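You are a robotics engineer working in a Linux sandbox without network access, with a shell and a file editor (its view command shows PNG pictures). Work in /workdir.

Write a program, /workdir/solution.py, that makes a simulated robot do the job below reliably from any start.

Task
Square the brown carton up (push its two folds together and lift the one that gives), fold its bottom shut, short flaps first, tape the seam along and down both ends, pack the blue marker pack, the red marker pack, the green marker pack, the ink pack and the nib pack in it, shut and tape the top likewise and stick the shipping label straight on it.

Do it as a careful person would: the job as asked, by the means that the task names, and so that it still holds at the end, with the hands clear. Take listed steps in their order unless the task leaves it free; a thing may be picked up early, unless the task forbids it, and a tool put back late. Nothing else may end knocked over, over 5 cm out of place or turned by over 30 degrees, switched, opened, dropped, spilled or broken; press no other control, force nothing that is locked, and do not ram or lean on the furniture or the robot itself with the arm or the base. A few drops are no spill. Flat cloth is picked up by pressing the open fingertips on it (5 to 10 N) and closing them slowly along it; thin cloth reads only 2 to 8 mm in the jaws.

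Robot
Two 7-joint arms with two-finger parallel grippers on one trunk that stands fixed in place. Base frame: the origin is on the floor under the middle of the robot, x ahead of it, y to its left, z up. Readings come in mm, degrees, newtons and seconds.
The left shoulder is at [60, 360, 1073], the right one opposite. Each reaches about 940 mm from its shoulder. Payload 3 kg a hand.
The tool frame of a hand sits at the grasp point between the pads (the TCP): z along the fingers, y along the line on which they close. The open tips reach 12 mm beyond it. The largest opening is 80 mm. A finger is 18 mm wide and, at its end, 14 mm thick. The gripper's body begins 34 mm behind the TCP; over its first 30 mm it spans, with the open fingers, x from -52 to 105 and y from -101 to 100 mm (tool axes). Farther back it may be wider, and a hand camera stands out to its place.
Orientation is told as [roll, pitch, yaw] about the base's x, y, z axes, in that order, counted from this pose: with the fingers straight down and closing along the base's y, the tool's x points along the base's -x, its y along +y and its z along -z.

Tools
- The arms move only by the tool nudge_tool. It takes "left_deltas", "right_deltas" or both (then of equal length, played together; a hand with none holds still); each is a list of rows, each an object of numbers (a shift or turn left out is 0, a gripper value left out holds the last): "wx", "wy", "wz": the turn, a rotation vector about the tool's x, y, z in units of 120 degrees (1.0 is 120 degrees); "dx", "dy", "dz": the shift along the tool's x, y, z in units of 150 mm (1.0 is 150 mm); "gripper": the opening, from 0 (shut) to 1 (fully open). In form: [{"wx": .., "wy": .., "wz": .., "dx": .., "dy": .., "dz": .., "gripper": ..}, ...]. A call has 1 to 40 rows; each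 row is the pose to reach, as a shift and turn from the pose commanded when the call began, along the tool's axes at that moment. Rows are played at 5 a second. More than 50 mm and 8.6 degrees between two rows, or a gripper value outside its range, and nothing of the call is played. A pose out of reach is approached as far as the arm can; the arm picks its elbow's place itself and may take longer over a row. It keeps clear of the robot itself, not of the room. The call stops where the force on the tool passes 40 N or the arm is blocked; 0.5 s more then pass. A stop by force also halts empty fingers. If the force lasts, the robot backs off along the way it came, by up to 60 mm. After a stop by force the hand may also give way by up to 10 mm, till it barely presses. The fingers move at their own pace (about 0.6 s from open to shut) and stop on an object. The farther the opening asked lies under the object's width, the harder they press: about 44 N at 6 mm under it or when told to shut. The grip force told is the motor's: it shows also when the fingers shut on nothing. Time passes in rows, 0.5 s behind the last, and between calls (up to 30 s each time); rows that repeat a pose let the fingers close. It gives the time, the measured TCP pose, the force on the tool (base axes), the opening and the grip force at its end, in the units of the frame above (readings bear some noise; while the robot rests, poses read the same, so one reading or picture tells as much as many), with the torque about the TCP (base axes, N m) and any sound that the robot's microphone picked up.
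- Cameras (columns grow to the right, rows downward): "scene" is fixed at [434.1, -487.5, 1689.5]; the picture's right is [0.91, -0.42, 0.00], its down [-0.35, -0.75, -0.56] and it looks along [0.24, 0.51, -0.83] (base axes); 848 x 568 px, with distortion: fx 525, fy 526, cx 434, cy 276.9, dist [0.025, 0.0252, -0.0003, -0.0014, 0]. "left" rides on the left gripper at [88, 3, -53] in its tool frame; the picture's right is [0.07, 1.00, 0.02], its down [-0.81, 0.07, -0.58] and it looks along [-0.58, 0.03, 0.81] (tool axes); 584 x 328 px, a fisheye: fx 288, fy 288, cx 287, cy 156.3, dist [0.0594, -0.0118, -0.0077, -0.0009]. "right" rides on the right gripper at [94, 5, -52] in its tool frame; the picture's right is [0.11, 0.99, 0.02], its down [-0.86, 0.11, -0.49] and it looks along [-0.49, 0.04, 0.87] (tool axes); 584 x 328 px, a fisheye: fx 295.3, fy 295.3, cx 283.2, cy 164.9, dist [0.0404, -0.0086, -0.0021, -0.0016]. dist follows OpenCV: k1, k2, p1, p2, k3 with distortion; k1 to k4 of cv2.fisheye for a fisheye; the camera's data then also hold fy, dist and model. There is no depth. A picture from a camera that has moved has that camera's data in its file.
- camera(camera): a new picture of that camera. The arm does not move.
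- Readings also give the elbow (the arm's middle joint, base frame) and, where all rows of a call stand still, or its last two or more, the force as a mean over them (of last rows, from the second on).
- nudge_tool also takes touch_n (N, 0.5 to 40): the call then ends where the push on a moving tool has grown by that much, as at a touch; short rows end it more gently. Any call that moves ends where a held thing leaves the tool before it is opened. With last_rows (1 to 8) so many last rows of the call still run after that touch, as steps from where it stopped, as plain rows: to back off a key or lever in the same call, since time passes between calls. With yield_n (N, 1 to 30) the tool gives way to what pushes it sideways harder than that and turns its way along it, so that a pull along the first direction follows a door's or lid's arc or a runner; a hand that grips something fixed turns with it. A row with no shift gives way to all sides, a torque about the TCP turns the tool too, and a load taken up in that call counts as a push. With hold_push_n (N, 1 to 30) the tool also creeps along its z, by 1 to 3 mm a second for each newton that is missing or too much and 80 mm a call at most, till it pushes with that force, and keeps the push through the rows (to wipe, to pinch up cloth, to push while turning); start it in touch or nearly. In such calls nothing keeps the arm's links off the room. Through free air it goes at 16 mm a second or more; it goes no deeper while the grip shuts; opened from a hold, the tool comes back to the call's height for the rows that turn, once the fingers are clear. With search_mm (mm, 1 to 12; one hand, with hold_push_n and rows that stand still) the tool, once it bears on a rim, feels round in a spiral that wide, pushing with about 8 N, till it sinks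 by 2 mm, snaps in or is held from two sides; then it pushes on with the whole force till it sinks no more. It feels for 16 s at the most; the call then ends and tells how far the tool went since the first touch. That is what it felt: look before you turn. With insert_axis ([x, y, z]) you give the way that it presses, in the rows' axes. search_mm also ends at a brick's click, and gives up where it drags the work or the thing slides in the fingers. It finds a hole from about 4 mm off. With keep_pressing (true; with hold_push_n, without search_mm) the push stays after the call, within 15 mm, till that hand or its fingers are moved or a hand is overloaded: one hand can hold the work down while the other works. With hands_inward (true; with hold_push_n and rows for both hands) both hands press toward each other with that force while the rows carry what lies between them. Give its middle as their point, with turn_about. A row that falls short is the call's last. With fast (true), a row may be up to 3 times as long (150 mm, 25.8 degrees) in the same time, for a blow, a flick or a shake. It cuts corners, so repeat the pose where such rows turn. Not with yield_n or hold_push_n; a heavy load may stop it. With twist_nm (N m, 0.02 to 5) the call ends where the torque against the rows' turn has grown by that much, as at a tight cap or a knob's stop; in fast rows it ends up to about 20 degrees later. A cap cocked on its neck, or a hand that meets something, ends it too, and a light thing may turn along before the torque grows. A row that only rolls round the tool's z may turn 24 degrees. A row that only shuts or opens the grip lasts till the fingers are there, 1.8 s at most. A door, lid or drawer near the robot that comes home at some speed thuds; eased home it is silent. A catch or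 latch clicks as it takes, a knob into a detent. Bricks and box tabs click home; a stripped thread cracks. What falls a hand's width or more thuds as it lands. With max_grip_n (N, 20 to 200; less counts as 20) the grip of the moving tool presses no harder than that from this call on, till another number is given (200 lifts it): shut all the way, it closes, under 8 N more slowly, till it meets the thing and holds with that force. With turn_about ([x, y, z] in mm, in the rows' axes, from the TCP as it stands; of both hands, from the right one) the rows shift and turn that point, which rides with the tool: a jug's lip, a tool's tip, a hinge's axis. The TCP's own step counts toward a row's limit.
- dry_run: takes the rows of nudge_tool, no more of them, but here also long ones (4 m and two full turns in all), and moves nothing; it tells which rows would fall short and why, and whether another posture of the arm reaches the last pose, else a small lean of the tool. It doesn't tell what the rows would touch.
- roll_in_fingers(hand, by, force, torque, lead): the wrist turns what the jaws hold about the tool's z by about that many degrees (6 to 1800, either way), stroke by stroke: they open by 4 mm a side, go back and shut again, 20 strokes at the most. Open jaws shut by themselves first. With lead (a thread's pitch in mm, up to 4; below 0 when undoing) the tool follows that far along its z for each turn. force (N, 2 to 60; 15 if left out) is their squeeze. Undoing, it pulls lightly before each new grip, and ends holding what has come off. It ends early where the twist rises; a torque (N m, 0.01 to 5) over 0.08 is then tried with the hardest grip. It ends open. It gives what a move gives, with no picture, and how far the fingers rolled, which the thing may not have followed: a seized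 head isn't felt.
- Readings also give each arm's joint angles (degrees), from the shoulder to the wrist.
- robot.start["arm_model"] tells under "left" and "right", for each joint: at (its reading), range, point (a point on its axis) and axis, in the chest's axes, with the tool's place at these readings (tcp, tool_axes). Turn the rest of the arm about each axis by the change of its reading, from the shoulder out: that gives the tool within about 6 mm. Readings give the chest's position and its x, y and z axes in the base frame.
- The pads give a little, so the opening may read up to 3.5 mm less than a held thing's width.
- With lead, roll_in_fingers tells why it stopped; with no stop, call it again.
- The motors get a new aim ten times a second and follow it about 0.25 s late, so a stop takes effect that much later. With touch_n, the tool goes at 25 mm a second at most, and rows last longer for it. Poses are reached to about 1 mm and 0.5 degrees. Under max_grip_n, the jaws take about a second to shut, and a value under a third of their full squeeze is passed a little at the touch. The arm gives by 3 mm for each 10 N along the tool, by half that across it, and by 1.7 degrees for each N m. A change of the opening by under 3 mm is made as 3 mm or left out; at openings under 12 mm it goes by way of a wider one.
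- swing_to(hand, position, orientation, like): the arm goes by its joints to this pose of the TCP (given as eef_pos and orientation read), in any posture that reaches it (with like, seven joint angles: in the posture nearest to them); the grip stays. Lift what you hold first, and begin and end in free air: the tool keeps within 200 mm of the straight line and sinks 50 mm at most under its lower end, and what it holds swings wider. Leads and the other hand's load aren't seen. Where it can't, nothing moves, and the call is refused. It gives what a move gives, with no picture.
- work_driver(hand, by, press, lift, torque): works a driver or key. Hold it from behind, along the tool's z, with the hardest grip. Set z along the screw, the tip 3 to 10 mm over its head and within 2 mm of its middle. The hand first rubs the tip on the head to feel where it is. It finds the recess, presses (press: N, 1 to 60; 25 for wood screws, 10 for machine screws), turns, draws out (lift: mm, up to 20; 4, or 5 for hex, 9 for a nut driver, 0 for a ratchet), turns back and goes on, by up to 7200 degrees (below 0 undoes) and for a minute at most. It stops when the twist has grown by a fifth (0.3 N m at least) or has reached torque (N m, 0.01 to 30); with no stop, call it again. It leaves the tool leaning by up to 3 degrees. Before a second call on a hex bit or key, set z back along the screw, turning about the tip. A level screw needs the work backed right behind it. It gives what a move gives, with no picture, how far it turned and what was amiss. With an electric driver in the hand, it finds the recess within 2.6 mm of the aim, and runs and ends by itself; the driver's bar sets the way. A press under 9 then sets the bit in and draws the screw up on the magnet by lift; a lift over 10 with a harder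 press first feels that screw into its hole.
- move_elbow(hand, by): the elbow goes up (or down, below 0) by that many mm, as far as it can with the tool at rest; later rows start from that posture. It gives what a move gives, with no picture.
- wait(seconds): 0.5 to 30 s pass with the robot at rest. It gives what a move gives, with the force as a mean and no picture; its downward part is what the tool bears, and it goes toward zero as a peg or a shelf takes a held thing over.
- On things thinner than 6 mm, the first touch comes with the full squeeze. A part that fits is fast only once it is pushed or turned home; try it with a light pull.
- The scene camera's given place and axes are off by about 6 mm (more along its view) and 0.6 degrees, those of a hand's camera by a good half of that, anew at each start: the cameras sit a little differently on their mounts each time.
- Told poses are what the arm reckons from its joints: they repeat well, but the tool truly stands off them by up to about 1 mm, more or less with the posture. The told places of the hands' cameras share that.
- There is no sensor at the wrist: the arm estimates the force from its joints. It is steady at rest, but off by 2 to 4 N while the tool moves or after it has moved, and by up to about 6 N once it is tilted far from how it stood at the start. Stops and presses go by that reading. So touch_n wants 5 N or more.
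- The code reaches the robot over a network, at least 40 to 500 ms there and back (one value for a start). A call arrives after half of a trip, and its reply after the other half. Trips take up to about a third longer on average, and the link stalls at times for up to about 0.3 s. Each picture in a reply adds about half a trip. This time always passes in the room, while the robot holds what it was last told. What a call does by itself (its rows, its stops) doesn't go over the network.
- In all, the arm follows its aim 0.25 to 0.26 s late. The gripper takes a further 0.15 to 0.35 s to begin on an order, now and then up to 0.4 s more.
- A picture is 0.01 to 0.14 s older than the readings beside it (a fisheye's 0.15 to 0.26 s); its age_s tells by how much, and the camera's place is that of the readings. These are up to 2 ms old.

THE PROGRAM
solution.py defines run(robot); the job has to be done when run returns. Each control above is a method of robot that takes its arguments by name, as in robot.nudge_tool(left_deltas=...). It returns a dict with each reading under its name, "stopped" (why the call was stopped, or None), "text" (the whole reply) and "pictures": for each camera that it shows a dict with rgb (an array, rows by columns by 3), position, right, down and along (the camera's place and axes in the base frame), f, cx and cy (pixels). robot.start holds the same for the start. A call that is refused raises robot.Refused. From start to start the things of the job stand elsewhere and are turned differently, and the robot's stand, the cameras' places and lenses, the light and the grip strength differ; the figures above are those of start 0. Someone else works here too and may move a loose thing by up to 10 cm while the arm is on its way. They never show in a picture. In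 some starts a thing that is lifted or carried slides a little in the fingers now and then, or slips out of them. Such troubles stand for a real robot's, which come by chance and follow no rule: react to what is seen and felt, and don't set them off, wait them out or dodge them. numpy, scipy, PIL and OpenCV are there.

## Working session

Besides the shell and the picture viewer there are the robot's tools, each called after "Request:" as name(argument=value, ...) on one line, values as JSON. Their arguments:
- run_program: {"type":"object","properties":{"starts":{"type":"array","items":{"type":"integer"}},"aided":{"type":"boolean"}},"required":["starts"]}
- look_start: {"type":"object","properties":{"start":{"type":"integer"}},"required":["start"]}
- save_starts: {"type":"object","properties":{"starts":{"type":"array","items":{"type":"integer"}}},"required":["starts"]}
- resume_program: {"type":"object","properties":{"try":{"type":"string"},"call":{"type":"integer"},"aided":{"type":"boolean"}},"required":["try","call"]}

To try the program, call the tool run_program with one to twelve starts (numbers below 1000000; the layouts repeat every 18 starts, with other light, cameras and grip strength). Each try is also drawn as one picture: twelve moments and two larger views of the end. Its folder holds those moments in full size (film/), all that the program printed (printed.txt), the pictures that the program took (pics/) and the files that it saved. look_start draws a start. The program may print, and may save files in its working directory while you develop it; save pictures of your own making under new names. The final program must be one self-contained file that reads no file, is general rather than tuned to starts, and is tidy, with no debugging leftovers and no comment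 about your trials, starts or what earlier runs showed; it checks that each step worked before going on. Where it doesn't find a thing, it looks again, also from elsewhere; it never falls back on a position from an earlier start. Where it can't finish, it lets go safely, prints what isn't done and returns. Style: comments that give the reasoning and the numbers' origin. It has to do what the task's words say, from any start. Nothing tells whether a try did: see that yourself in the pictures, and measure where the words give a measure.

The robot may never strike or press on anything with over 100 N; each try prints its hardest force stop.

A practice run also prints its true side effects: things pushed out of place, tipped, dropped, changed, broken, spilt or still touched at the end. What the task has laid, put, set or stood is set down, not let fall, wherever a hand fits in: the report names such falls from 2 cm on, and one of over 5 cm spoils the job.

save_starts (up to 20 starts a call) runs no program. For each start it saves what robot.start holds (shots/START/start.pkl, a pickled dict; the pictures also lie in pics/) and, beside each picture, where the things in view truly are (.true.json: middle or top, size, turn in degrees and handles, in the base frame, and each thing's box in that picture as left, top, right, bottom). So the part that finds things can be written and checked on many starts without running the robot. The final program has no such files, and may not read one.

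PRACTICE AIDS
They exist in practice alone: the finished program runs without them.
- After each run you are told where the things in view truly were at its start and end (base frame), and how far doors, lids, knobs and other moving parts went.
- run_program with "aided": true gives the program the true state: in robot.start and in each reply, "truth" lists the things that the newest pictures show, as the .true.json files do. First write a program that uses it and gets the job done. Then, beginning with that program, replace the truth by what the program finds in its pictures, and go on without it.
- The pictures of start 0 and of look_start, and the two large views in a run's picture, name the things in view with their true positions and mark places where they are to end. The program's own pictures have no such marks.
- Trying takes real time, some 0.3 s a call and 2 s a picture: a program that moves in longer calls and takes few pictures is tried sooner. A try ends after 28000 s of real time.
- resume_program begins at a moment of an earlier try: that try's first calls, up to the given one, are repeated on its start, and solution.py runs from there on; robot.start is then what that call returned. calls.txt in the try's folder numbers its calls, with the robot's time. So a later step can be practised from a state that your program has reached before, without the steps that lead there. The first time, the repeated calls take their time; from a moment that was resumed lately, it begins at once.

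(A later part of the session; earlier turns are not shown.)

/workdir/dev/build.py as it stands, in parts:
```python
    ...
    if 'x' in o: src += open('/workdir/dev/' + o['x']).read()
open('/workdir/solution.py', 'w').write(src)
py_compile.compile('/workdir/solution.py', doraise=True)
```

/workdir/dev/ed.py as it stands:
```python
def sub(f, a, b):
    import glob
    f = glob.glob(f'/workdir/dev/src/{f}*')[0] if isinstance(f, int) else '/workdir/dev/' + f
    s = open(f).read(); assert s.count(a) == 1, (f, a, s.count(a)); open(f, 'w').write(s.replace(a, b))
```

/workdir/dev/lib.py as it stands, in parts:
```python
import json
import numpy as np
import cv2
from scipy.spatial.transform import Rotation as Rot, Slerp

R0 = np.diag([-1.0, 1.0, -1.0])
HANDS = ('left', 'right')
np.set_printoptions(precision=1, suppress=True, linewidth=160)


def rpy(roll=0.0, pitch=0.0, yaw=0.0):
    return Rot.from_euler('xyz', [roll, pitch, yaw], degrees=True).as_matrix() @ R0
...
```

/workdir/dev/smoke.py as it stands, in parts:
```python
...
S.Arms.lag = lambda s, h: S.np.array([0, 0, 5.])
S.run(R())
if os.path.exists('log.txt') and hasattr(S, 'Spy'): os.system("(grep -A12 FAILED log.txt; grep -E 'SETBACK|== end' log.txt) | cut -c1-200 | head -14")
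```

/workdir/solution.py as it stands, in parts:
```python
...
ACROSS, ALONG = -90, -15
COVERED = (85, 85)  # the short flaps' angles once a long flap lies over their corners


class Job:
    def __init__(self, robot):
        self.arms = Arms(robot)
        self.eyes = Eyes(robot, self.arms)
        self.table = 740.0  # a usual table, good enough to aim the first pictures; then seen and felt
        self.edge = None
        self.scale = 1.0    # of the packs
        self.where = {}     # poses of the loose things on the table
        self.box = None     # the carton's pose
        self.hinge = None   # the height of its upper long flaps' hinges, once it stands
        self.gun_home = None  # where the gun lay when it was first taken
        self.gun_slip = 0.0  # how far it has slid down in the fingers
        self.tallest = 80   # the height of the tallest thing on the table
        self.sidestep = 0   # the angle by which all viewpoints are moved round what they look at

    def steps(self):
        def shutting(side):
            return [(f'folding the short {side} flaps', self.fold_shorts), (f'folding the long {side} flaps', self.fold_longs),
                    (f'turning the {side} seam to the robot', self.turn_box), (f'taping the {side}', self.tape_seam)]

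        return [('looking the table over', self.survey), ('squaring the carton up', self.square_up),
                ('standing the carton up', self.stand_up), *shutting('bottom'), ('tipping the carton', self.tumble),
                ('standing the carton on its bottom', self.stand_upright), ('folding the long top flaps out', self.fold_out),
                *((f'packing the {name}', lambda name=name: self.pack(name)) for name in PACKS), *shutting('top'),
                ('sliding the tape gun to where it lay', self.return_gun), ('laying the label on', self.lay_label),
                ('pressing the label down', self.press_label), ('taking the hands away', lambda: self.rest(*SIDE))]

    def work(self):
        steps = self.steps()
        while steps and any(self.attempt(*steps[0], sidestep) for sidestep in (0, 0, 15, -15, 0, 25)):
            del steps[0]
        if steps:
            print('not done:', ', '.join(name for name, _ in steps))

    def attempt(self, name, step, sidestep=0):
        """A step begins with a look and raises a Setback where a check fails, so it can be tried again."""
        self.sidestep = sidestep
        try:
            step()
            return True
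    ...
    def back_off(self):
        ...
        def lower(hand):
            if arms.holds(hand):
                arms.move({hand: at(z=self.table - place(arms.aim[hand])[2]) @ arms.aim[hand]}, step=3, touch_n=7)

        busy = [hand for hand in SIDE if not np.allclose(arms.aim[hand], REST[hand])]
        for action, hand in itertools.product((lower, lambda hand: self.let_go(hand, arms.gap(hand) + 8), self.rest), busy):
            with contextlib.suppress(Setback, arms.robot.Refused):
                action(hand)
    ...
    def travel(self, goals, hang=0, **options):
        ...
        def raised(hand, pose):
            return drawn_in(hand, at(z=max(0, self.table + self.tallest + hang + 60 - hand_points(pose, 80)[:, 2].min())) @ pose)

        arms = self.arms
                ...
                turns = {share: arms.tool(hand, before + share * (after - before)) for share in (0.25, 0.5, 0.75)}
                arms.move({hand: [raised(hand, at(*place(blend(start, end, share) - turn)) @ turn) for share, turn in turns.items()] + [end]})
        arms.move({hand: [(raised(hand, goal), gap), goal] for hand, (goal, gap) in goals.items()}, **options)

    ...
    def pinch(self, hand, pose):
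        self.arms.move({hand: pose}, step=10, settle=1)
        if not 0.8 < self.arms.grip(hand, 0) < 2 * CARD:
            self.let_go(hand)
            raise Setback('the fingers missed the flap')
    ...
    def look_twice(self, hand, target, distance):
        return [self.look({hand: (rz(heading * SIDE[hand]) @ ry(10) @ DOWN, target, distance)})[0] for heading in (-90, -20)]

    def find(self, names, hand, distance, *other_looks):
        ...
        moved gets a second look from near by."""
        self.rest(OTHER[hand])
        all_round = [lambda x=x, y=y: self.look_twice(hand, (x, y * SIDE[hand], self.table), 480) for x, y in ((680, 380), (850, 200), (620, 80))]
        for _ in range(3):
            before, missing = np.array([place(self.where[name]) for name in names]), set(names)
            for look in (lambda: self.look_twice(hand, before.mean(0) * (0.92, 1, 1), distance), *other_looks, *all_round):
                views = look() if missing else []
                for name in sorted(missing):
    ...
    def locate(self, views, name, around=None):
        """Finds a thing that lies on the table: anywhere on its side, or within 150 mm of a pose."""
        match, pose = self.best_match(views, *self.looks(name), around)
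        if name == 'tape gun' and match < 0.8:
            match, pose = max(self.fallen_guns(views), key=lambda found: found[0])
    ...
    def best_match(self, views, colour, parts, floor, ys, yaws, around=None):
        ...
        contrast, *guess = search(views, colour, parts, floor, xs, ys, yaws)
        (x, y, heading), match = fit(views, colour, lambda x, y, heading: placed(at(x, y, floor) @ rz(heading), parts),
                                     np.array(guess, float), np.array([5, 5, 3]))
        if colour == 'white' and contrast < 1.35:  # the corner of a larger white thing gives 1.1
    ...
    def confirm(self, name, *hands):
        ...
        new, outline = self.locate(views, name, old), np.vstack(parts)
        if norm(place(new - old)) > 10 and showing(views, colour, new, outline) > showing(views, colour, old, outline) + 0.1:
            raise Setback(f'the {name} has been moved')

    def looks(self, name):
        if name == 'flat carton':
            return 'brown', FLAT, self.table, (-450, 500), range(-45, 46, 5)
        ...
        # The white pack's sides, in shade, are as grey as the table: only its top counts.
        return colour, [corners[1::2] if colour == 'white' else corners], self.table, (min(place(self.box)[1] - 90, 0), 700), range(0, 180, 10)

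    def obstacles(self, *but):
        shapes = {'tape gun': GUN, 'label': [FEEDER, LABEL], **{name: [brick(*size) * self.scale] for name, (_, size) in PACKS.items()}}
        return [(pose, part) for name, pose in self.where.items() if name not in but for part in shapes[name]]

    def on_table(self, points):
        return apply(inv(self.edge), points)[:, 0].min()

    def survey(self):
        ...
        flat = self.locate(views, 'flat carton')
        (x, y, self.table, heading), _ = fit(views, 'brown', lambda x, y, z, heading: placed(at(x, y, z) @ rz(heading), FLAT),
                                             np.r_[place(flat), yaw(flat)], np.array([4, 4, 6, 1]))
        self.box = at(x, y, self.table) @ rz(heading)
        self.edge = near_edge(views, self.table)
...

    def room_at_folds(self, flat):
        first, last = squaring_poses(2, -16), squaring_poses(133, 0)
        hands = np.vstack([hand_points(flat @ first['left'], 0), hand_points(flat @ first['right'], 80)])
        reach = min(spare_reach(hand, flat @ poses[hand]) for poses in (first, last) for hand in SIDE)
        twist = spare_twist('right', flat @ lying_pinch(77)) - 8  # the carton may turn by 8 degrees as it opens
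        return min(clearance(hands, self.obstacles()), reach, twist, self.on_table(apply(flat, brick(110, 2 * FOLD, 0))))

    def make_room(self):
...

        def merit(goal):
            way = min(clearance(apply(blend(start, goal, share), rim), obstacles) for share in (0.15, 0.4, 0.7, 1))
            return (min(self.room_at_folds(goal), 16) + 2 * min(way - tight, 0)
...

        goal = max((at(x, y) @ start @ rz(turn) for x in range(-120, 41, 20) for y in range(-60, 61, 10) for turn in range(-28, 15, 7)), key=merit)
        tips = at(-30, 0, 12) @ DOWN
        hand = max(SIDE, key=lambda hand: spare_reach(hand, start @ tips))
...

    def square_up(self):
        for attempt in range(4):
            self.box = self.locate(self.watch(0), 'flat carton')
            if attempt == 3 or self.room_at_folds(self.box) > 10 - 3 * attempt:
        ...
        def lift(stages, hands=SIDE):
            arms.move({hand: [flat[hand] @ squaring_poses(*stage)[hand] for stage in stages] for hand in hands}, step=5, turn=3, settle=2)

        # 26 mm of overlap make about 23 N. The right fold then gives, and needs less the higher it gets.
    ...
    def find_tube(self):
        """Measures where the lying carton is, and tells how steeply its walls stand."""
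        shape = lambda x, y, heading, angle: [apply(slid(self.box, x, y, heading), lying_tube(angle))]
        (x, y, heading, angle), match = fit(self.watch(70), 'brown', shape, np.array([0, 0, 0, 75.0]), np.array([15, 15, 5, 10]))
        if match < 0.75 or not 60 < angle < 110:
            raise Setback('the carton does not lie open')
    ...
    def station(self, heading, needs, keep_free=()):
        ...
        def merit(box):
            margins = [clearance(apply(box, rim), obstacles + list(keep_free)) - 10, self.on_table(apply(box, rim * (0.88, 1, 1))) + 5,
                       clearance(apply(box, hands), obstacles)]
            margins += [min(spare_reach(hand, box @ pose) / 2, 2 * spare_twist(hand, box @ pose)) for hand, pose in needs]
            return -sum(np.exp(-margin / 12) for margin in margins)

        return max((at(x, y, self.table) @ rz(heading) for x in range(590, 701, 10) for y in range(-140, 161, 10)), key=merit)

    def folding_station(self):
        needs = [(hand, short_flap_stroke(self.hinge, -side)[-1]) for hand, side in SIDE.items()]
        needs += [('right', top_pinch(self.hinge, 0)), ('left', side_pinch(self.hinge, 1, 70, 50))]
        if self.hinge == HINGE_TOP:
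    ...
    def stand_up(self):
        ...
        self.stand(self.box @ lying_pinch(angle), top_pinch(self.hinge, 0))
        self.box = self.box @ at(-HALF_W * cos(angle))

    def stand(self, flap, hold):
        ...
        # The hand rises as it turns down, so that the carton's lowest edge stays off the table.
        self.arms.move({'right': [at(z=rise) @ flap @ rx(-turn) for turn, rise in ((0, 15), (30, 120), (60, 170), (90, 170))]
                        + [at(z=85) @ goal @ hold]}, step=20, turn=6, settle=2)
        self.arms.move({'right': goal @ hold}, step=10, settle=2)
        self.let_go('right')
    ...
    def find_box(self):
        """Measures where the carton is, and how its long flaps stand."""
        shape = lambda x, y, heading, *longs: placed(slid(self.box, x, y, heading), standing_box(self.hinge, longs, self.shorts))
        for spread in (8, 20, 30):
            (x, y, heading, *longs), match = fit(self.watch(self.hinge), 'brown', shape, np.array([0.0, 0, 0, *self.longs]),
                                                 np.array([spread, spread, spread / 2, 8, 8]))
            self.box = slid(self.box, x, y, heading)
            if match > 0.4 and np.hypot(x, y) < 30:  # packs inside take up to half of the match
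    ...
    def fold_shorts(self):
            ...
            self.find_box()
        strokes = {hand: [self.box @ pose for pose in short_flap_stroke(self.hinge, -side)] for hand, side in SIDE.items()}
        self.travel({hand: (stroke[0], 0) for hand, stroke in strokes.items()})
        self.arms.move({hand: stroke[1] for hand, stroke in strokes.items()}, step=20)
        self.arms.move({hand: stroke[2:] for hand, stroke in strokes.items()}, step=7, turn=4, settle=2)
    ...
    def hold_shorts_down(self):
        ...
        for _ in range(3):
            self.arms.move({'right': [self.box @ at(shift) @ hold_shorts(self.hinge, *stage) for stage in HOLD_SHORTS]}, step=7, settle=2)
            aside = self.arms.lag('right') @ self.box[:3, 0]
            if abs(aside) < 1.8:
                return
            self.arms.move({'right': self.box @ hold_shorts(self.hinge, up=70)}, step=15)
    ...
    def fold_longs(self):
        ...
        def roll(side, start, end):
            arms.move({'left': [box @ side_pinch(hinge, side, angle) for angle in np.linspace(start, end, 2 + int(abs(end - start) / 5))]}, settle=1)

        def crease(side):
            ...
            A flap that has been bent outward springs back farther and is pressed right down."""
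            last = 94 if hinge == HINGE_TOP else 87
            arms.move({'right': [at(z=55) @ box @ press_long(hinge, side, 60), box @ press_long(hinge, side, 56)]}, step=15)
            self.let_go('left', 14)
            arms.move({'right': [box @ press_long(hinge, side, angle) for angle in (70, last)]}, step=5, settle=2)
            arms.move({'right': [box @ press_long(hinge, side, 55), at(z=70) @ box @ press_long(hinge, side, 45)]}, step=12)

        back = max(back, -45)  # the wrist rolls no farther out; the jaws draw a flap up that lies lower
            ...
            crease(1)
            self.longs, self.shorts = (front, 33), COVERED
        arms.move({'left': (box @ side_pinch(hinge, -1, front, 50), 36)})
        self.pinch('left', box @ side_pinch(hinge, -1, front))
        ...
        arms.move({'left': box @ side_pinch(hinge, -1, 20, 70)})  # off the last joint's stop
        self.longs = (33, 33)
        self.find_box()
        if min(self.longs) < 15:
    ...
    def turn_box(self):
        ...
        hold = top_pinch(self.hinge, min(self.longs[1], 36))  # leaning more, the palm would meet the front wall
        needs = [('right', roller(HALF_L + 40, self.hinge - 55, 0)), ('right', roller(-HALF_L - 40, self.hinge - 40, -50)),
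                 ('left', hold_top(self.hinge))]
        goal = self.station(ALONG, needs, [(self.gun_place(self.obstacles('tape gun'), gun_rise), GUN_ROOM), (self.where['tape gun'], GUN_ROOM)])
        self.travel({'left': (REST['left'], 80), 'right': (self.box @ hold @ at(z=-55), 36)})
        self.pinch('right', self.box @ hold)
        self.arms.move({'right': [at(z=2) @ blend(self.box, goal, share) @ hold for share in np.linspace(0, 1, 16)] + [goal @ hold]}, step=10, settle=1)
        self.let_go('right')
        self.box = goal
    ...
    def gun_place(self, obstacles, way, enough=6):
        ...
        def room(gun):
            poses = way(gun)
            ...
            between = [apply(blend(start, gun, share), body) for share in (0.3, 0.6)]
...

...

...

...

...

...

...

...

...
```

```bash
cd /workdir/dev; cat > /tmp/tidy2.py <<'EOF'
import sys; sys.path.insert(0, '/workdir/dev')
from ed import sub
def S(a, b): sub(50, a, b)
S('''class Job:
    def __init__(self, robot):
        self.arms = Arms(robot)
        self.eyes = Eyes(robot, self.arms)
        self.table = 740.0  # a usual table, good enough to aim the first pictures; then seen and felt
        self.edge = None
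        self.scale = 1.0    # of the packs
        self.where = {}     # poses of the loose things on the table
        self.box = None     # the carton's pose
        self.hinge = None   # the height of its upper long flaps' hinges, once it stands
        self.gun_home = None  # where the gun lay when it was first taken
        self.gun_slip = 0.0  # how far it has slid down in the fingers
        self.tallest = 80   # the height of the tallest thing on the table
        self.sidestep = 0   # the angle by which all viewpoints are moved round what they look at
''', '''class Job:
    """The steps of the job, and what is known of the table between them."""

    def __init__(self, robot):
        self.arms = Arms(robot)
        self.eyes = Eyes(robot, self.arms)
        self.table = 740.0    # a usual table's height, enough to aim the first pictures; then seen and felt
        self.edge = None      # the table's near edge
        self.scale = 1.0      # the packs' true size over their nominal one
        self.where = {}       # poses of the loose things on the table
        self.box = None       # the carton's pose
        self.hinge = None     # the height of its upper long flaps' hinges, once it stands
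        self.longs = (0, 0)   # the angles of its upper long flaps
        self.shorts = (0, 0)  # and of its upper short flaps
        self.gun_home = None  # where the gun lay when it was first taken
        self.gun_slip = 0.0   # how far it has slid down in the fingers
        self.tallest = 80     # the height of the tallest thing on the table; at first the label's feeder
        self.sidestep = 0     # the angle by which all viewpoints are moved round what they look at
''')
S('''            return [(f'folding the short {side} flaps', self.fold_shorts), (f'folding the long {side} flaps', self.fold_longs),
                    (f'turning the {side} seam to the robot', self.turn_box), (f'taping the {side}', self.tape_seam)]

        return [('looking the table over', self.survey), ('squaring the carton up', self.square_up),
                ('standing the carton up', self.stand_up), *shutting('bottom'), ('tipping the carton', self.tumble),
                ('standing the carton on its bottom', self.stand_upright), ('folding the long top flaps out', self.fold_out),
                *((f'packing the {name}', lambda name=name: self.pack(name)) for name in PACKS), *shutting('top'),
                ('sliding the tape gun to where it lay', self.return_gun), ('laying the label on', self.lay_label),
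                ('pressing the label down', self.press_label), ('taking the hands away', lambda: self.rest(*SIDE))]

    def work(self):
''', '''            return [(f'folding the short {side} flaps', self.fold_shorts),
                    (f'folding the long {side} flaps', self.fold_longs),
                    (f'turning the {side} seam to the robot', self.turn_box),
                    (f'taping the {side}', self.tape_seam)]

        return [('looking the table over', self.survey),
                ('squaring the carton up', self.square_up),
                ('standing the carton up', self.stand_up),
                *shutting('bottom'),
                ('tipping the carton', self.tumble),
                ('standing the carton on its bottom', self.stand_upright),
                ('folding the long top flaps out', self.fold_out),
                *((f'packing the {name}', lambda name=name: self.pack(name)) for name in PACKS),
                *shutting('top'),
                ('sliding the tape gun to where it lay', self.return_gun),
                ('laying the label on', self.lay_label),
                ('pressing the label down', self.press_label),
                ('taking the hands away', lambda: self.rest(*SIDE))]

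    def work(self):
        """Each step gets six attempts; the later ones look from other angles."""
''')
S('''            if arms.holds(hand):
                arms.move({hand: at(z=self.table - place(arms.aim[hand])[2]) @ arms.aim[hand]}, step=3, touch_n=7)

        busy = [hand for hand in SIDE if not np.allclose(arms.aim[hand], REST[hand])]
        for action, hand in itertools.product((lower, lambda hand: self.let_go(hand, arms.gap(hand) + 8), self.rest), busy):
''', '''            if arms.holds(hand):  # 7 N is just over the error of the force reading
                arms.move({hand: at(z=self.table - place(arms.aim[hand])[2]) @ arms.aim[hand]}, step=3, touch_n=7)

        def release(hand):
            self.let_go(hand, arms.gap(hand) + 8)

        busy = [hand for hand in SIDE if not np.allclose(arms.aim[hand], REST[hand])]
        for action, hand in itertools.product((lower, release, self.rest), busy):
''')
S('''            return drawn_in(hand, at(z=max(0, self.table + self.tallest + hang + 60 - hand_points(pose, 80)[:, 2].min())) @ pose)
''', '''            lowest = hand_points(pose, 80)[:, 2].min() - hang
            return drawn_in(hand, at(z=max(0, self.table + self.tallest + 60 - lowest)) @ pose)
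''')
S('''                arms.move({hand: [raised(hand, at(*place(blend(start, end, share) - turn)) @ turn) for share, turn in turns.items()] + [end]})
''', '''                way = [at(*place(blend(start, end, share) - turn)) @ turn for share, turn in turns.items()]
                arms.move({hand: [raised(hand, pose) for pose in way] + [end]})
''')
S('''        if not 0.8 < self.arms.grip(hand, 0) < 2 * CARD:
''', '''        if not 0.8 < self.arms.grip(hand, 0) < 2 * CARD:  # the pads give, so the card reads thinner than it is
''')
S('''        return [self.look({hand: (rz(heading * SIDE[hand]) @ ry(10) @ DOWN, target, distance)})[0] for heading in (-90, -20)]
''', '''        """From two sides, as the fingers or a neighbour may hide a part of a thing from one."""
        return [self.look({hand: (rz(heading * SIDE[hand]) @ ry(10) @ DOWN, target, distance)})[0]
                for heading in (-90, -20)]
''')
S('''        self.rest(OTHER[hand])
        all_round = [lambda x=x, y=y: self.look_twice(hand, (x, y * SIDE[hand], self.table), 480) for x, y in ((680, 380), (850, 200), (620, 80))]
        for _ in range(3):
            before, missing = np.array([place(self.where[name]) for name in names]), set(names)
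            for look in (lambda: self.look_twice(hand, before.mean(0) * (0.92, 1, 1), distance), *other_looks, *all_round):
''', '''        def near_by():  # aimed a little short, since the fingers hide the far part of the picture
            return self.look_twice(hand, before.mean(0) * (0.92, 1, 1), distance)

        self.rest(OTHER[hand])
        all_round = [lambda x=x, y=y: self.look_twice(hand, (x, y * SIDE[hand], self.table), 480)
                     for x, y in ((680, 380), (850, 200), (620, 80))]  # these cover the arm's reach
        for _ in range(3):
            before, missing = np.array([place(self.where[name]) for name in names]), set(names)
            for look in (near_by, *other_looks, *all_round):
''')
S('''        """Finds a thing that lies on the table: anywhere on its side, or within 150 mm of a pose."""
''', '''        """Finds a thing that lies on the table: anywhere on its side, or within 150 mm of a pose.
        A match of 0.35 means that two thirds of its outline show its colour, 0.8 nine tenths."""
''')
S('''        (x, y, heading), match = fit(views, colour, lambda x, y, heading: placed(at(x, y, floor) @ rz(heading), parts),
''', '''        (x, y, heading), match = fit(views, colour, lambda x, y, heading: placed(at(x, y, floor) @ rz(heading), parts),
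''')
S('''        if norm(place(new - old)) > 10 and showing(views, colour, new, outline) > showing(views, colour, old, outline) + 0.1:
            raise Setback(f'the {name} has been moved')

    def looks(self, name):
''', '''        gain = showing(views, colour, new, outline) - showing(views, colour, old, outline)
        if norm(place(new - old)) > 10 and gain > 0.1:  # a single picture may be off by up to 10 mm
            raise Setback(f'the {name} has been moved')

    def looks(self, name):
        """A thing's colour and parts, the height it lies at, and the spans of y and of headings to search."""
''')
S('''        return colour, [corners[1::2] if colour == 'white' else corners], self.table, (min(place(self.box)[1] - 90, 0), 700), range(0, 180, 10)

    def obstacles(self, *but):
        shapes = {'tape gun': GUN, 'label': [FEEDER, LABEL], **{name: [brick(*size) * self.scale] for name, (_, size) in PACKS.items()}}
''', '''        parts = [corners[1::2] if colour == 'white' else corners]
        return colour, parts, self.table, (min(place(self.box)[1] - 90, 0), 700), range(0, 180, 10)

    def obstacles(self, *but):
        shapes = {name: [brick(*size) * self.scale] for name, (_, size) in PACKS.items()}
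        shapes.update({'tape gun': GUN, 'label': [FEEDER, LABEL]})
''')
S('''    def on_table(self, points):
''', '''    def on_table(self, points):
        """How far all these points lie behind the table's near edge."""
''')
S('''        (x, y, self.table, heading), _ = fit(views, 'brown', lambda x, y, z, heading: placed(at(x, y, z) @ rz(heading), FLAT),
                                             np.r_[place(flat), yaw(flat)], np.array([4, 4, 6, 1]))
''', '''        # The carton's outline fits all the views at one height only, which is the table's.
        (x, y, self.table, heading), _ = fit(views, 'brown', lambda x, y, z, turn: placed(at(x, y, z) @ rz(turn), FLAT),
                                             np.r_[place(flat), yaw(flat)], np.array([4, 4, 6, 1]))
''')
S('''    def room_at_folds(self, flat):
''', '''    def room_at_folds(self, flat):
        """The tightest margin for squaring the carton up where it lies so, and for taking it afterwards."""
''')
S('''        return min(clearance(hands, self.obstacles()), reach, twist, self.on_table(apply(flat, brick(110, 2 * FOLD, 0))))
''', '''        walls = apply(flat, brick(110, 2 * FOLD, 0))
        return min(clearance(hands, self.obstacles()), reach, twist, self.on_table(walls))
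''')
S('''        def merit(goal):
            way = min(''', '''        def merit(goal):  # enough room, nothing brushed on the way, and no longer a way than needed
            way = min(''')
S('''        goal = max((at(x, y) @ start @ rz(turn) for x in range(-120, 41, 20) for y in range(-60, 61, 10) for turn in range(-28, 15, 7)), key=merit)
''', '''        shifts = block(range(-120, 41, 20), range(-60, 61, 10), range(-28, 15, 7))
        goal = max((at(x, y) @ start @ rz(turn) for x, y, turn in shifts), key=merit)
''')
S('''    def square_up(self):
''', '''    def square_up(self):
        """Pushes the two folds together and lifts the right one, whose wall then swings up."""
''')
S('''            arms.move({hand: [flat[hand] @ squaring_poses(*stage)[hand] for stage in stages] for hand in hands}, step=5, turn=3, settle=2)
''', '''            ways = {hand: [flat[hand] @ squaring_poses(*stage)[hand] for stage in stages] for hand in hands}
            arms.move(ways, step=5, turn=3, settle=2)
''')
S('''        shape = lambda x, y, heading, angle: [apply(slid(self.box, x, y, heading), lying_tube(angle))]
        (x, y, heading, angle), match = fit(self.watch(70), 'brown', shape, np.array([0, 0, 0, 75.0]), np.array([15, 15, 5, 10]))
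''', '''        def shape(x, y, heading, angle):
            return [apply(slid(self.box, x, y, heading), lying_tube(angle))]

        (x, y, heading, angle), match = fit(self.watch(70), 'brown', shape,
                                            np.array([0, 0, 0, 75.0]), np.array([15, 15, 5, 10]))
''')
S('''            margins = [clearance(apply(box, rim), obstacles + list(keep_free)) - 10, self.on_table(apply(box, rim * (0.88, 1, 1))) + 5,
                       clearance(apply(box, hands), obstacles)]
            margins += [min(spare_reach(hand, box @ pose) / 2, 2 * spare_twist(hand, box @ pose)) for hand, pose in needs]
            return -sum(np.exp(-margin / 12) for margin in margins)

        return max((at(x, y, self.table) @ rz(heading) for x in range(590, 701, 10) for y in range(-140, 161, 10)), key=merit)
''', '''            margins = [clearance(apply(box, rim), obstacles + list(keep_free)) - 10,
                       self.on_table(apply(box, rim * (0.88, 1, 1))) + 5,  # an end may overhang a little
                       clearance(apply(box, hands), obstacles)]
            margins += [min(spare_reach(hand, box @ pose) / 2, 2 * spare_twist(hand, box @ pose))
                        for hand, pose in needs]
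            return -sum(np.exp(-margin / 12) for margin in margins)

        spots = block(range(590, 701, 10), range(-140, 161, 10), (self.table,))  # where both arms can work
        return max((at(*spot) @ rz(heading) for spot in spots), key=merit)
''')
S('''        self.box = self.box @ at(-HALF_W * cos(angle))
''', '''        self.box = self.box @ at(-HALF_W * cos(angle))  # still skewed, its middle lies beside that of the held wall
''')
S('''        self.arms.move({'right': [at(z=rise) @ flap @ rx(-turn) for turn, rise in ((0, 15), (30, 120), (60, 170), (90, 170))]
                        + [at(z=85) @ goal @ hold]}, step=20, turn=6, settle=2)
''', '''        way = [at(z=rise) @ flap @ rx(-turn) for turn, rise in ((0, 15), (30, 120), (60, 170), (90, 170))]
        self.arms.move({'right': way + [at(z=85) @ goal @ hold]}, step=20, turn=6, settle=2)
''')
S('''        shape = lambda x, y, heading, *longs: placed(slid(self.box, x, y, heading), standing_box(self.hinge, longs, self.shorts))
        for spread in (8, 20, 30):
            (x, y, heading, *longs), match = fit(self.watch(self.hinge), 'brown', shape, np.array([0.0, 0, 0, *self.longs]),
                                                 np.array([spread, spread, spread / 2, 8, 8]))
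''', '''        def shape(x, y, heading, *longs):
            return placed(slid(self.box, x, y, heading), standing_box(self.hinge, longs, self.shorts))

        for step in (8, 20, 30):
            guess, spread = np.array([0.0, 0, 0, *self.longs]), np.array([step, step, step / 2, 8, 8])
            (x, y, heading, *longs), match = fit(self.watch(self.hinge), 'brown', shape, guess, spread)
''')
S('''        strokes = {hand: [self.box @ pose for pose in short_flap_stroke(self.hinge, -side)] for hand, side in SIDE.items()}
''', '''        strokes = {hand: [self.box @ pose for pose in short_flap_stroke(self.hinge, -side)]
                   for hand, side in SIDE.items()}
''')
S('''            self.arms.move({'right': [self.box @ at(shift) @ hold_shorts(self.hinge, *stage) for stage in HOLD_SHORTS]}, step=7, settle=2)
''', '''            way = [self.box @ at(shift) @ hold_shorts(self.hinge, *stage) for stage in HOLD_SHORTS]
            self.arms.move({'right': way}, step=7, settle=2)
''')
S('''            if abs(aside) < 1.8:
''', '''            if abs(aside) < 1.8:  # a free hand is within 1 mm of its aim
''')
S('''            arms.move({'left': [box @ side_pinch(hinge, side, angle) for angle in np.linspace(start, end, 2 + int(abs(end - start) / 5))]}, settle=1)
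''', '''            angles = np.linspace(start, end, 2 + int(abs(end - start) / 5))
            arms.move({'left': [box @ side_pinch(hinge, side, angle) for angle in angles]}, settle=1)
''')
S('''            last = 94 if hinge == HINGE_TOP else 87
            arms.move({'right': [at(z=55) @ box @ press_long(hinge, side, 60), box @ press_long(hinge, side, 56)]}, step=15)
            self.let_go('left', 14)
            arms.move({'right': [box @ press_long(hinge, side, angle) for angle in (70, last)]}, step=5, settle=2)
            arms.move({'right': [box @ press_long(hinge, side, 55), at(z=70) @ box @ press_long(hinge, side, 45)]}, step=12)
''', '''            def tips(angle, up=0):
                return at(z=up) @ box @ press_long(hinge, side, angle)

            arms.move({'right': [tips(60, 55), tips(56)]}, step=15)
            self.let_go('left', 14)
            arms.move({'right': [tips(70), tips(94 if hinge == HINGE_TOP else 87)]}, step=5, settle=2)
            arms.move({'right': [tips(55), tips(45, 70)]}, step=12)
''')
S('''            self.longs, self.shorts = (front, 33), COVERED
''', '''            self.longs, self.shorts = (front, CREASED), COVERED
''')
S('''        self.longs = (33, 33)
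''', '''        self.longs = (CREASED, CREASED)
''')
S('''COVERED = (85, 85)  #''', '''CREASED = 33        # the angle to which a long flap springs back after it has been folded flat
COVERED = (85, 85)  #''')
S('''        needs = [('right', roller(HALF_L + 40, self.hinge - 55, 0)), ('right', roller(-HALF_L - 40, self.hinge - 40, -50)),
                 ('left', hold_top(self.hinge))]
        goal = self.station(ALONG, needs, [(self.gun_place(self.obstacles('tape gun'), gun_rise), GUN_ROOM), (self.where['tape gun'], GUN_ROOM)])
''', '''        needs = [('right', roller(HALF_L + 40, self.hinge - 55, 0)),
                 ('right', roller(-HALF_L - 40, self.hinge - 40, -50)), ('left', hold_top(self.hinge))]
        guns = self.gun_place(self.obstacles('tape gun'), gun_rise), self.where['tape gun']
        goal = self.station(ALONG, needs, [(gun, GUN_ROOM) for gun in guns])
''')
S('''        self.arms.move({'right': [at(z=2) @ blend(self.box, goal, share) @ hold for share in np.linspace(0, 1, 16)] + [goal @ hold]}, step=10, settle=1)
''', '''        way = [at(z=2) @ blend(self.box, goal, share) @ hold for share in np.linspace(0, 1, 16)]
        self.arms.move({'right': way + [goal @ hold]}, step=10, settle=1)
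''')
S('''            swept = [apply(pose @ inv(poses[0]) @ gun, body) for pose in poses[::3]] + [hand_points(pose, 56) for pose in poses[::2]]
            between = [apply(blend(start, gun, share), body) for share in (0.3, 0.6)]
            return min(clearance(np.vstack(swept), obstacles), clearance(np.vstack(between), obstacles) + 5,
                       self.on_table(apply(gun, GUN[0])) - 60, *(spare_reach('right', poses[end]) - 5 for end in (0, -1)))

        if room(start) > enough:
            return start
        return max((slid(start, x, y, turn) for x in range(-280, 61, 20) for y in range(-120, 121, 15) for turn in (-20, -10, 0, 10, 20)),
                   key=lambda gun: min(room(gun), 16) - 0.02 * norm(place(gun - start)) - 0.03 * abs(yaw(inv(start) @ gun)))
''', '''            swept = [apply(pose @ inv(poses[0]) @ gun, body) for pose in poses[::3]]
            swept += [hand_points(pose, 56) for pose in poses[::2]]
            between = [apply(blend(start, gun, share), body) for share in (0.3, 0.6)]
            reach = min(spare_reach('right', poses[end]) for end in (0, -1))
            return min(clearance(np.vstack(swept), obstacles), clearance(np.vstack(between), obstacles) + 5,
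                       self.on_table(apply(gun, GUN[0])) - 60, reach - 5)

        def merit(gun):  # enough room, and no longer a way than needed
            return min(room(gun), 16) - 0.02 * norm(place(gun - start)) - 0.03 * abs(yaw(inv(start) @ gun))

        if room(start) > enough:
            return start
        shifts = block(range(-280, 61, 20), range(-120, 121, 15), range(-20, 21, 10))
        return max((slid(start, *shift) for shift in shifts), key=merit)
''')
S('''        opening = 80 if on_edge(self.where['tape gun']) else 56
''', '''        """The handle is 24 mm wide; on edge, the gun is taken by its roll, which is 50 mm wide."""
        opening = 80 if on_edge(self.where['tape gun']) else 56
''')
S('''        start, obstacles = self.where['tape gun'], self.around_gun()
        heading =''', '''        def room(hold):
            return min(min(spare_reach('right', pose), clearance(hand_points(pose, 56), obstacles), 2) for pose in hold)

        start, obstacles = self.where['tape gun'], self.around_gun()
        heading =''')
S('''        grip, end = max(holds, key=lambda hold: min(min(spare_reach('right', pose), clearance(hand_points(pose, 56), obstacles), 2) for pose in hold))
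''', '''        grip, end = max(holds, key=room)
''')
S('''        down = [at(*place(pose)) @ rz(yaw(goal)) @ ry(-lean) @ rz(-yaw(goal)) @ at(*-place(pose)) @ pose for pose, lean in zip(down, leans)]
''', '''        down = [at(*place(pose)) @ turned(-lean * goal[:3, 1]) @ at(*-place(pose)) @ pose
                for pose, lean in zip(down, leans)]
''')
S('''        self.arms.move({'right': [drawn_in('right', blend(*leg, share)) for leg in legs for share in (0.25, 0.5, 0.75, 1)]}, step=30, turn=7)
''', '''        way = [drawn_in('right', blend(*leg, share)) for leg in legs for share in (0.25, 0.5, 0.75, 1)]
        self.arms.move({'right': way}, step=30, turn=7)
''')
S('''        self.arms.move({'right': [self.box @ roller(*stop) @ at(self.gun_slip) @ rz(twist) for stop in stops]}, step=step, turn=4, settle=2)
''', '''        way = [self.box @ roller(*stop) @ at(self.gun_slip) @ rz(twist) for stop in stops]
        self.arms.move({'right': way}, step=step, turn=4, settle=2)
''')
S('''        arms, twist, heights = self.arms, 0, self.hinge - np.array(depths)
''', '''        def push():
            return abs((arms.torque('right') - free) @ self.box[:3, 1]) / lever

        arms, twist, heights = self.arms, 0, self.hinge - np.array(depths)
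''')
S('''            stop = end * (ROLLER_AT_END - 42 * lever), height, lean
''', '''            stop = end * (ROLLER_AT_END - 42 * lever), height, lean  # the wrist gives more, the longer the lever
''')
S('''abs(twist) < 15 and abs((arms.torque('right') - free) @ self.box[:3, 1]) < 6 * lever:
''', '''abs(twist) < 15 and push() < 6:
''')
S('''        arms.move({'left': [(box @ straddle(hinge, up), gap) for up, gap in ((58, 50), (43, 34), (28, 30), (13, 30))]}, step=5, settle=2)
        if arms.lag('left')[2] > 12:
''', '''        way = [(box @ straddle(hinge, up), gap) for up, gap in ((58, 50), (43, 34), (28, 30), (13, 30))]
        arms.move({'left': way}, step=5, settle=2)  # the fingers close in along the arcs of the flaps' tips
        if arms.lag('left')[2] > 12:
''')
S('''        arms.press('right', DOWNWARD, 3.7, 25)
''', '''        # Tape sticks from 4.5 N on; 3.7 mm give 7 N. Where the roller lands tells how the gun sits in the fingers.
        arms.press('right', DOWNWARD, 3.7, 25)
''')
S('''        self.roll((20, top - 3.7, -5))
''', '''        self.roll((20, top - 3.7, -5))
        # The tape now holds the flaps. The left hand makes way, and steadies the carton for the near end.
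''')
S('''        ways = [both(turning(tilt, height), -6) for tilt, height in [(0, 230)] + [(t, 250) for t in range(15, 76, 15)] + [(90, 210)]]
''', '''        # The carton's far lower edge is 233 mm from the fingers and has to stay off the table.
        stages = [(0, 230), *((tilt, 250) for tilt in range(15, 76, 15)), (90, 210)]
        ways = [both(turning(*stage), -6) for stage in stages]
''')
S('''        self.box, self.hinge, self.longs, self.shorts = lying @ at(z=HINGE_BOTTOM + CARD / 2) @ ry(180), HINGE_TOP, (0, 0), (0, 0)

    def stand_upright(self):
''', '''        self.box = lying @ at(z=HINGE_BOTTOM + CARD / 2) @ ry(180)  # from now on its frame lies on its bottom
        self.hinge, self.longs, self.shorts = HINGE_TOP, (0, 0), (0, 0)

    def stand_upright(self):
        """The second quarter turn, by the short top flap that lies uppermost."""
''')
S('''            grips = shifting_grips(self.size(name), outward + 180 - yaw(end)) if shifting else packing_poses(name, self.scale)[:1]
''', '''            grips = (shifting_grips(self.size(name), outward + 180 - yaw(end)) if shifting
                     else packing_poses(name, self.scale)[:1])
''')
S('''    def pick(self, name, shifting=False):
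''', '''    def pick(self, name, shifting=False):
        """With the gentlest grip, as the packs are light cartons. The opening tells whether it is in the jaws."""
''')
S('''            room = min(clearance(points, hindrances) - 14, self.on_table(points) - 10, spare_reach('left', shift @ grip) - 15,
                       clearance(hand_points(shift @ grip, 70), hindrances))
            return min(room, 12) - 0.01 * norm(place(shift))

        shift = max((at(x, y) for x in range(-360, 121, 20) for y in range(-160, 161, 20) if place(start)[1] + y < 520), key=merit)
''', '''            room = min(clearance(points, hindrances) - 14,  # a finger's thickness
                       self.on_table(points) - 10, spare_reach('left', shift @ grip) - 15,
                       clearance(hand_points(shift @ grip, 70), hindrances))
            return min(room, 12) - 0.01 * norm(place(shift))

        ys = [y for y in range(-160, 161, 20) if place(start)[1] + y < 520]  # well short of the table's left end
        shift = max((at(x, y) for x in range(-360, 121, 20) for y in ys), key=merit)
''')
S('''        gains = {other: min(room(other), room(name, other), 3.5) - 1 for other in PACKS if other in self.where and other != name}
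''', '''        others = [other for other in PACKS if other in self.where and other != name]
        gains = {other: min(room(other), room(name, other), 3.5) - 1 for other in others}
''')
S('''    def stow(self, name):
''', '''    def stow(self, name):
        """Takes a pack as deep into the carton as the hand goes, and opens no wider than the wall allows."""
''')
S('''        way = [goal @ at(ahead, 0, up) @ LABEL_PINCH @ rx(-steeper) for ahead, up, steeper in ((15, 68, 0), (10, 48, 3), (5, 28, 7), (2, 5, 12))]
''', '''        stages = (15, 68, 0), (10, 48, 3), (5, 28, 7), (2, 5, 12)
        way = [goal @ at(ahead, 0, up) @ LABEL_PINCH @ rx(-steeper) for ahead, up, steeper in stages]
''')
S('''        goal = self.label_place()
        (x, y, heading), match = fit(self.watch(self.hinge), 'white', lambda x, y, heading: [apply(goal @ at(x, y) @ rz(heading), LABEL)],
                                     np.zeros(3), np.array([8, 8, 4]))
        if match < 0.35:
            raise Setback('the label is not on the carton')
        return goal @ at(x, y) @ rz(heading)

    def press_label(self):
''', '''        def label(x, y, heading):
            return self.label_place() @ at(x, y) @ rz(heading)

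        found, match = fit(self.watch(self.hinge), 'white', lambda *pose: [apply(label(*pose), LABEL)],
                           np.zeros(3), np.array([8, 8, 4]))
        if match < 0.35:
            raise Setback('the label is not on the carton')
        return label(*found)

    def press_label(self):
        """Both fingertips press on each third of it with about 10 N."""
''')
EOF
python3 /tmp/tidy2.py; awk 'length>120 {print FILENAME":"FNR": "length}' src/*.py
# trace comparison with the mock
cat > cmp.py <<'EOF'
import sys, re, subprocess, glob, json
src = open('/workdir/dev/smoke.py').read().replace("S.run(R())", """
import json
_o = open(sys.argv[1], 'w')
for _n in ('nudge_tool', 'swing_to', 'camera'):
    def _w(f, n):
        def g(s, **k):
            _o.write(n + json.dumps(json.loads(json.dumps(k), parse_float=lambda x: round(float(x), 3) + 0.0)) + '\\n'); return f(s, **k)
        return g
    setattr(R, _n, _w(getattr(R, _n), _n))
S.run(R())""")
open('/tmp/cmp_run.py', 'w').write(src)
for d, out in ((sys.argv[1], '/tmp/a.txt'), ('src', '/tmp/b.txt')):
    open('/workdir/solution.py', 'w').write(''.join(open(f).read() for f in sorted(glob.glob(f'/workdir/dev/{d}/*.py'))))
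    subprocess.run(['python3', '-B', '/tmp/cmp_run.py', out])
EOF
rm -rf /workdir/__pycache__; python3 cmp.py src_before_tidy; wc -l /tmp/a.txt /tmp/b.txt; diff /tmp/a.txt /tmp/b.txt | cut -c1-150 | head
```

```text
src/50_job.py:751: 126
   633 /tmp/a.txt
   633 /tmp/b.txt
  1266 total
```

```bash
cd /workdir/dev; sed -n 748,754p src/50_job.py; python3 -m pyflakes --version 2>&1 | head -1
```

```text
        sides = {hand: 1 if hand == far else -1 for hand in SIDE}

        def strokes(angles):
            return {hand: [self.box @ fold_out_stroke(hand, side, angle) for angle in angles] for hand, side in sides.items()}

        above = {hand: at(z=45) @ way[0] for hand, way in strokes([-6]).items()}
        self.travel({OTHER[far]: (at(-130) @ above[OTHER[far]], 0)})  # there is no room to turn side by side
python3.13: No module named pyflakes
```

```bash
cd /workdir/dev; python3 - <<'EOF'
from ed import sub
sub(50, '''            return {hand: [self.box @ fold_out_stroke(hand, side, angle) for angle in angles] for hand, side in sides.items()}
''', '''            return {hand: [self.box @ fold_out_stroke(hand, side, angle) for angle in angles]
                    for hand, side in sides.items()}
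''')
EOF
rm -rf /workdir/__pycache__; python3 cmp.py src_before_tidy; diff /tmp/a.txt /tmp/b.txt | wc -l; python3 build.py final; wc -l ../solution.py
```

```text
0
1691 ../solution.py
```

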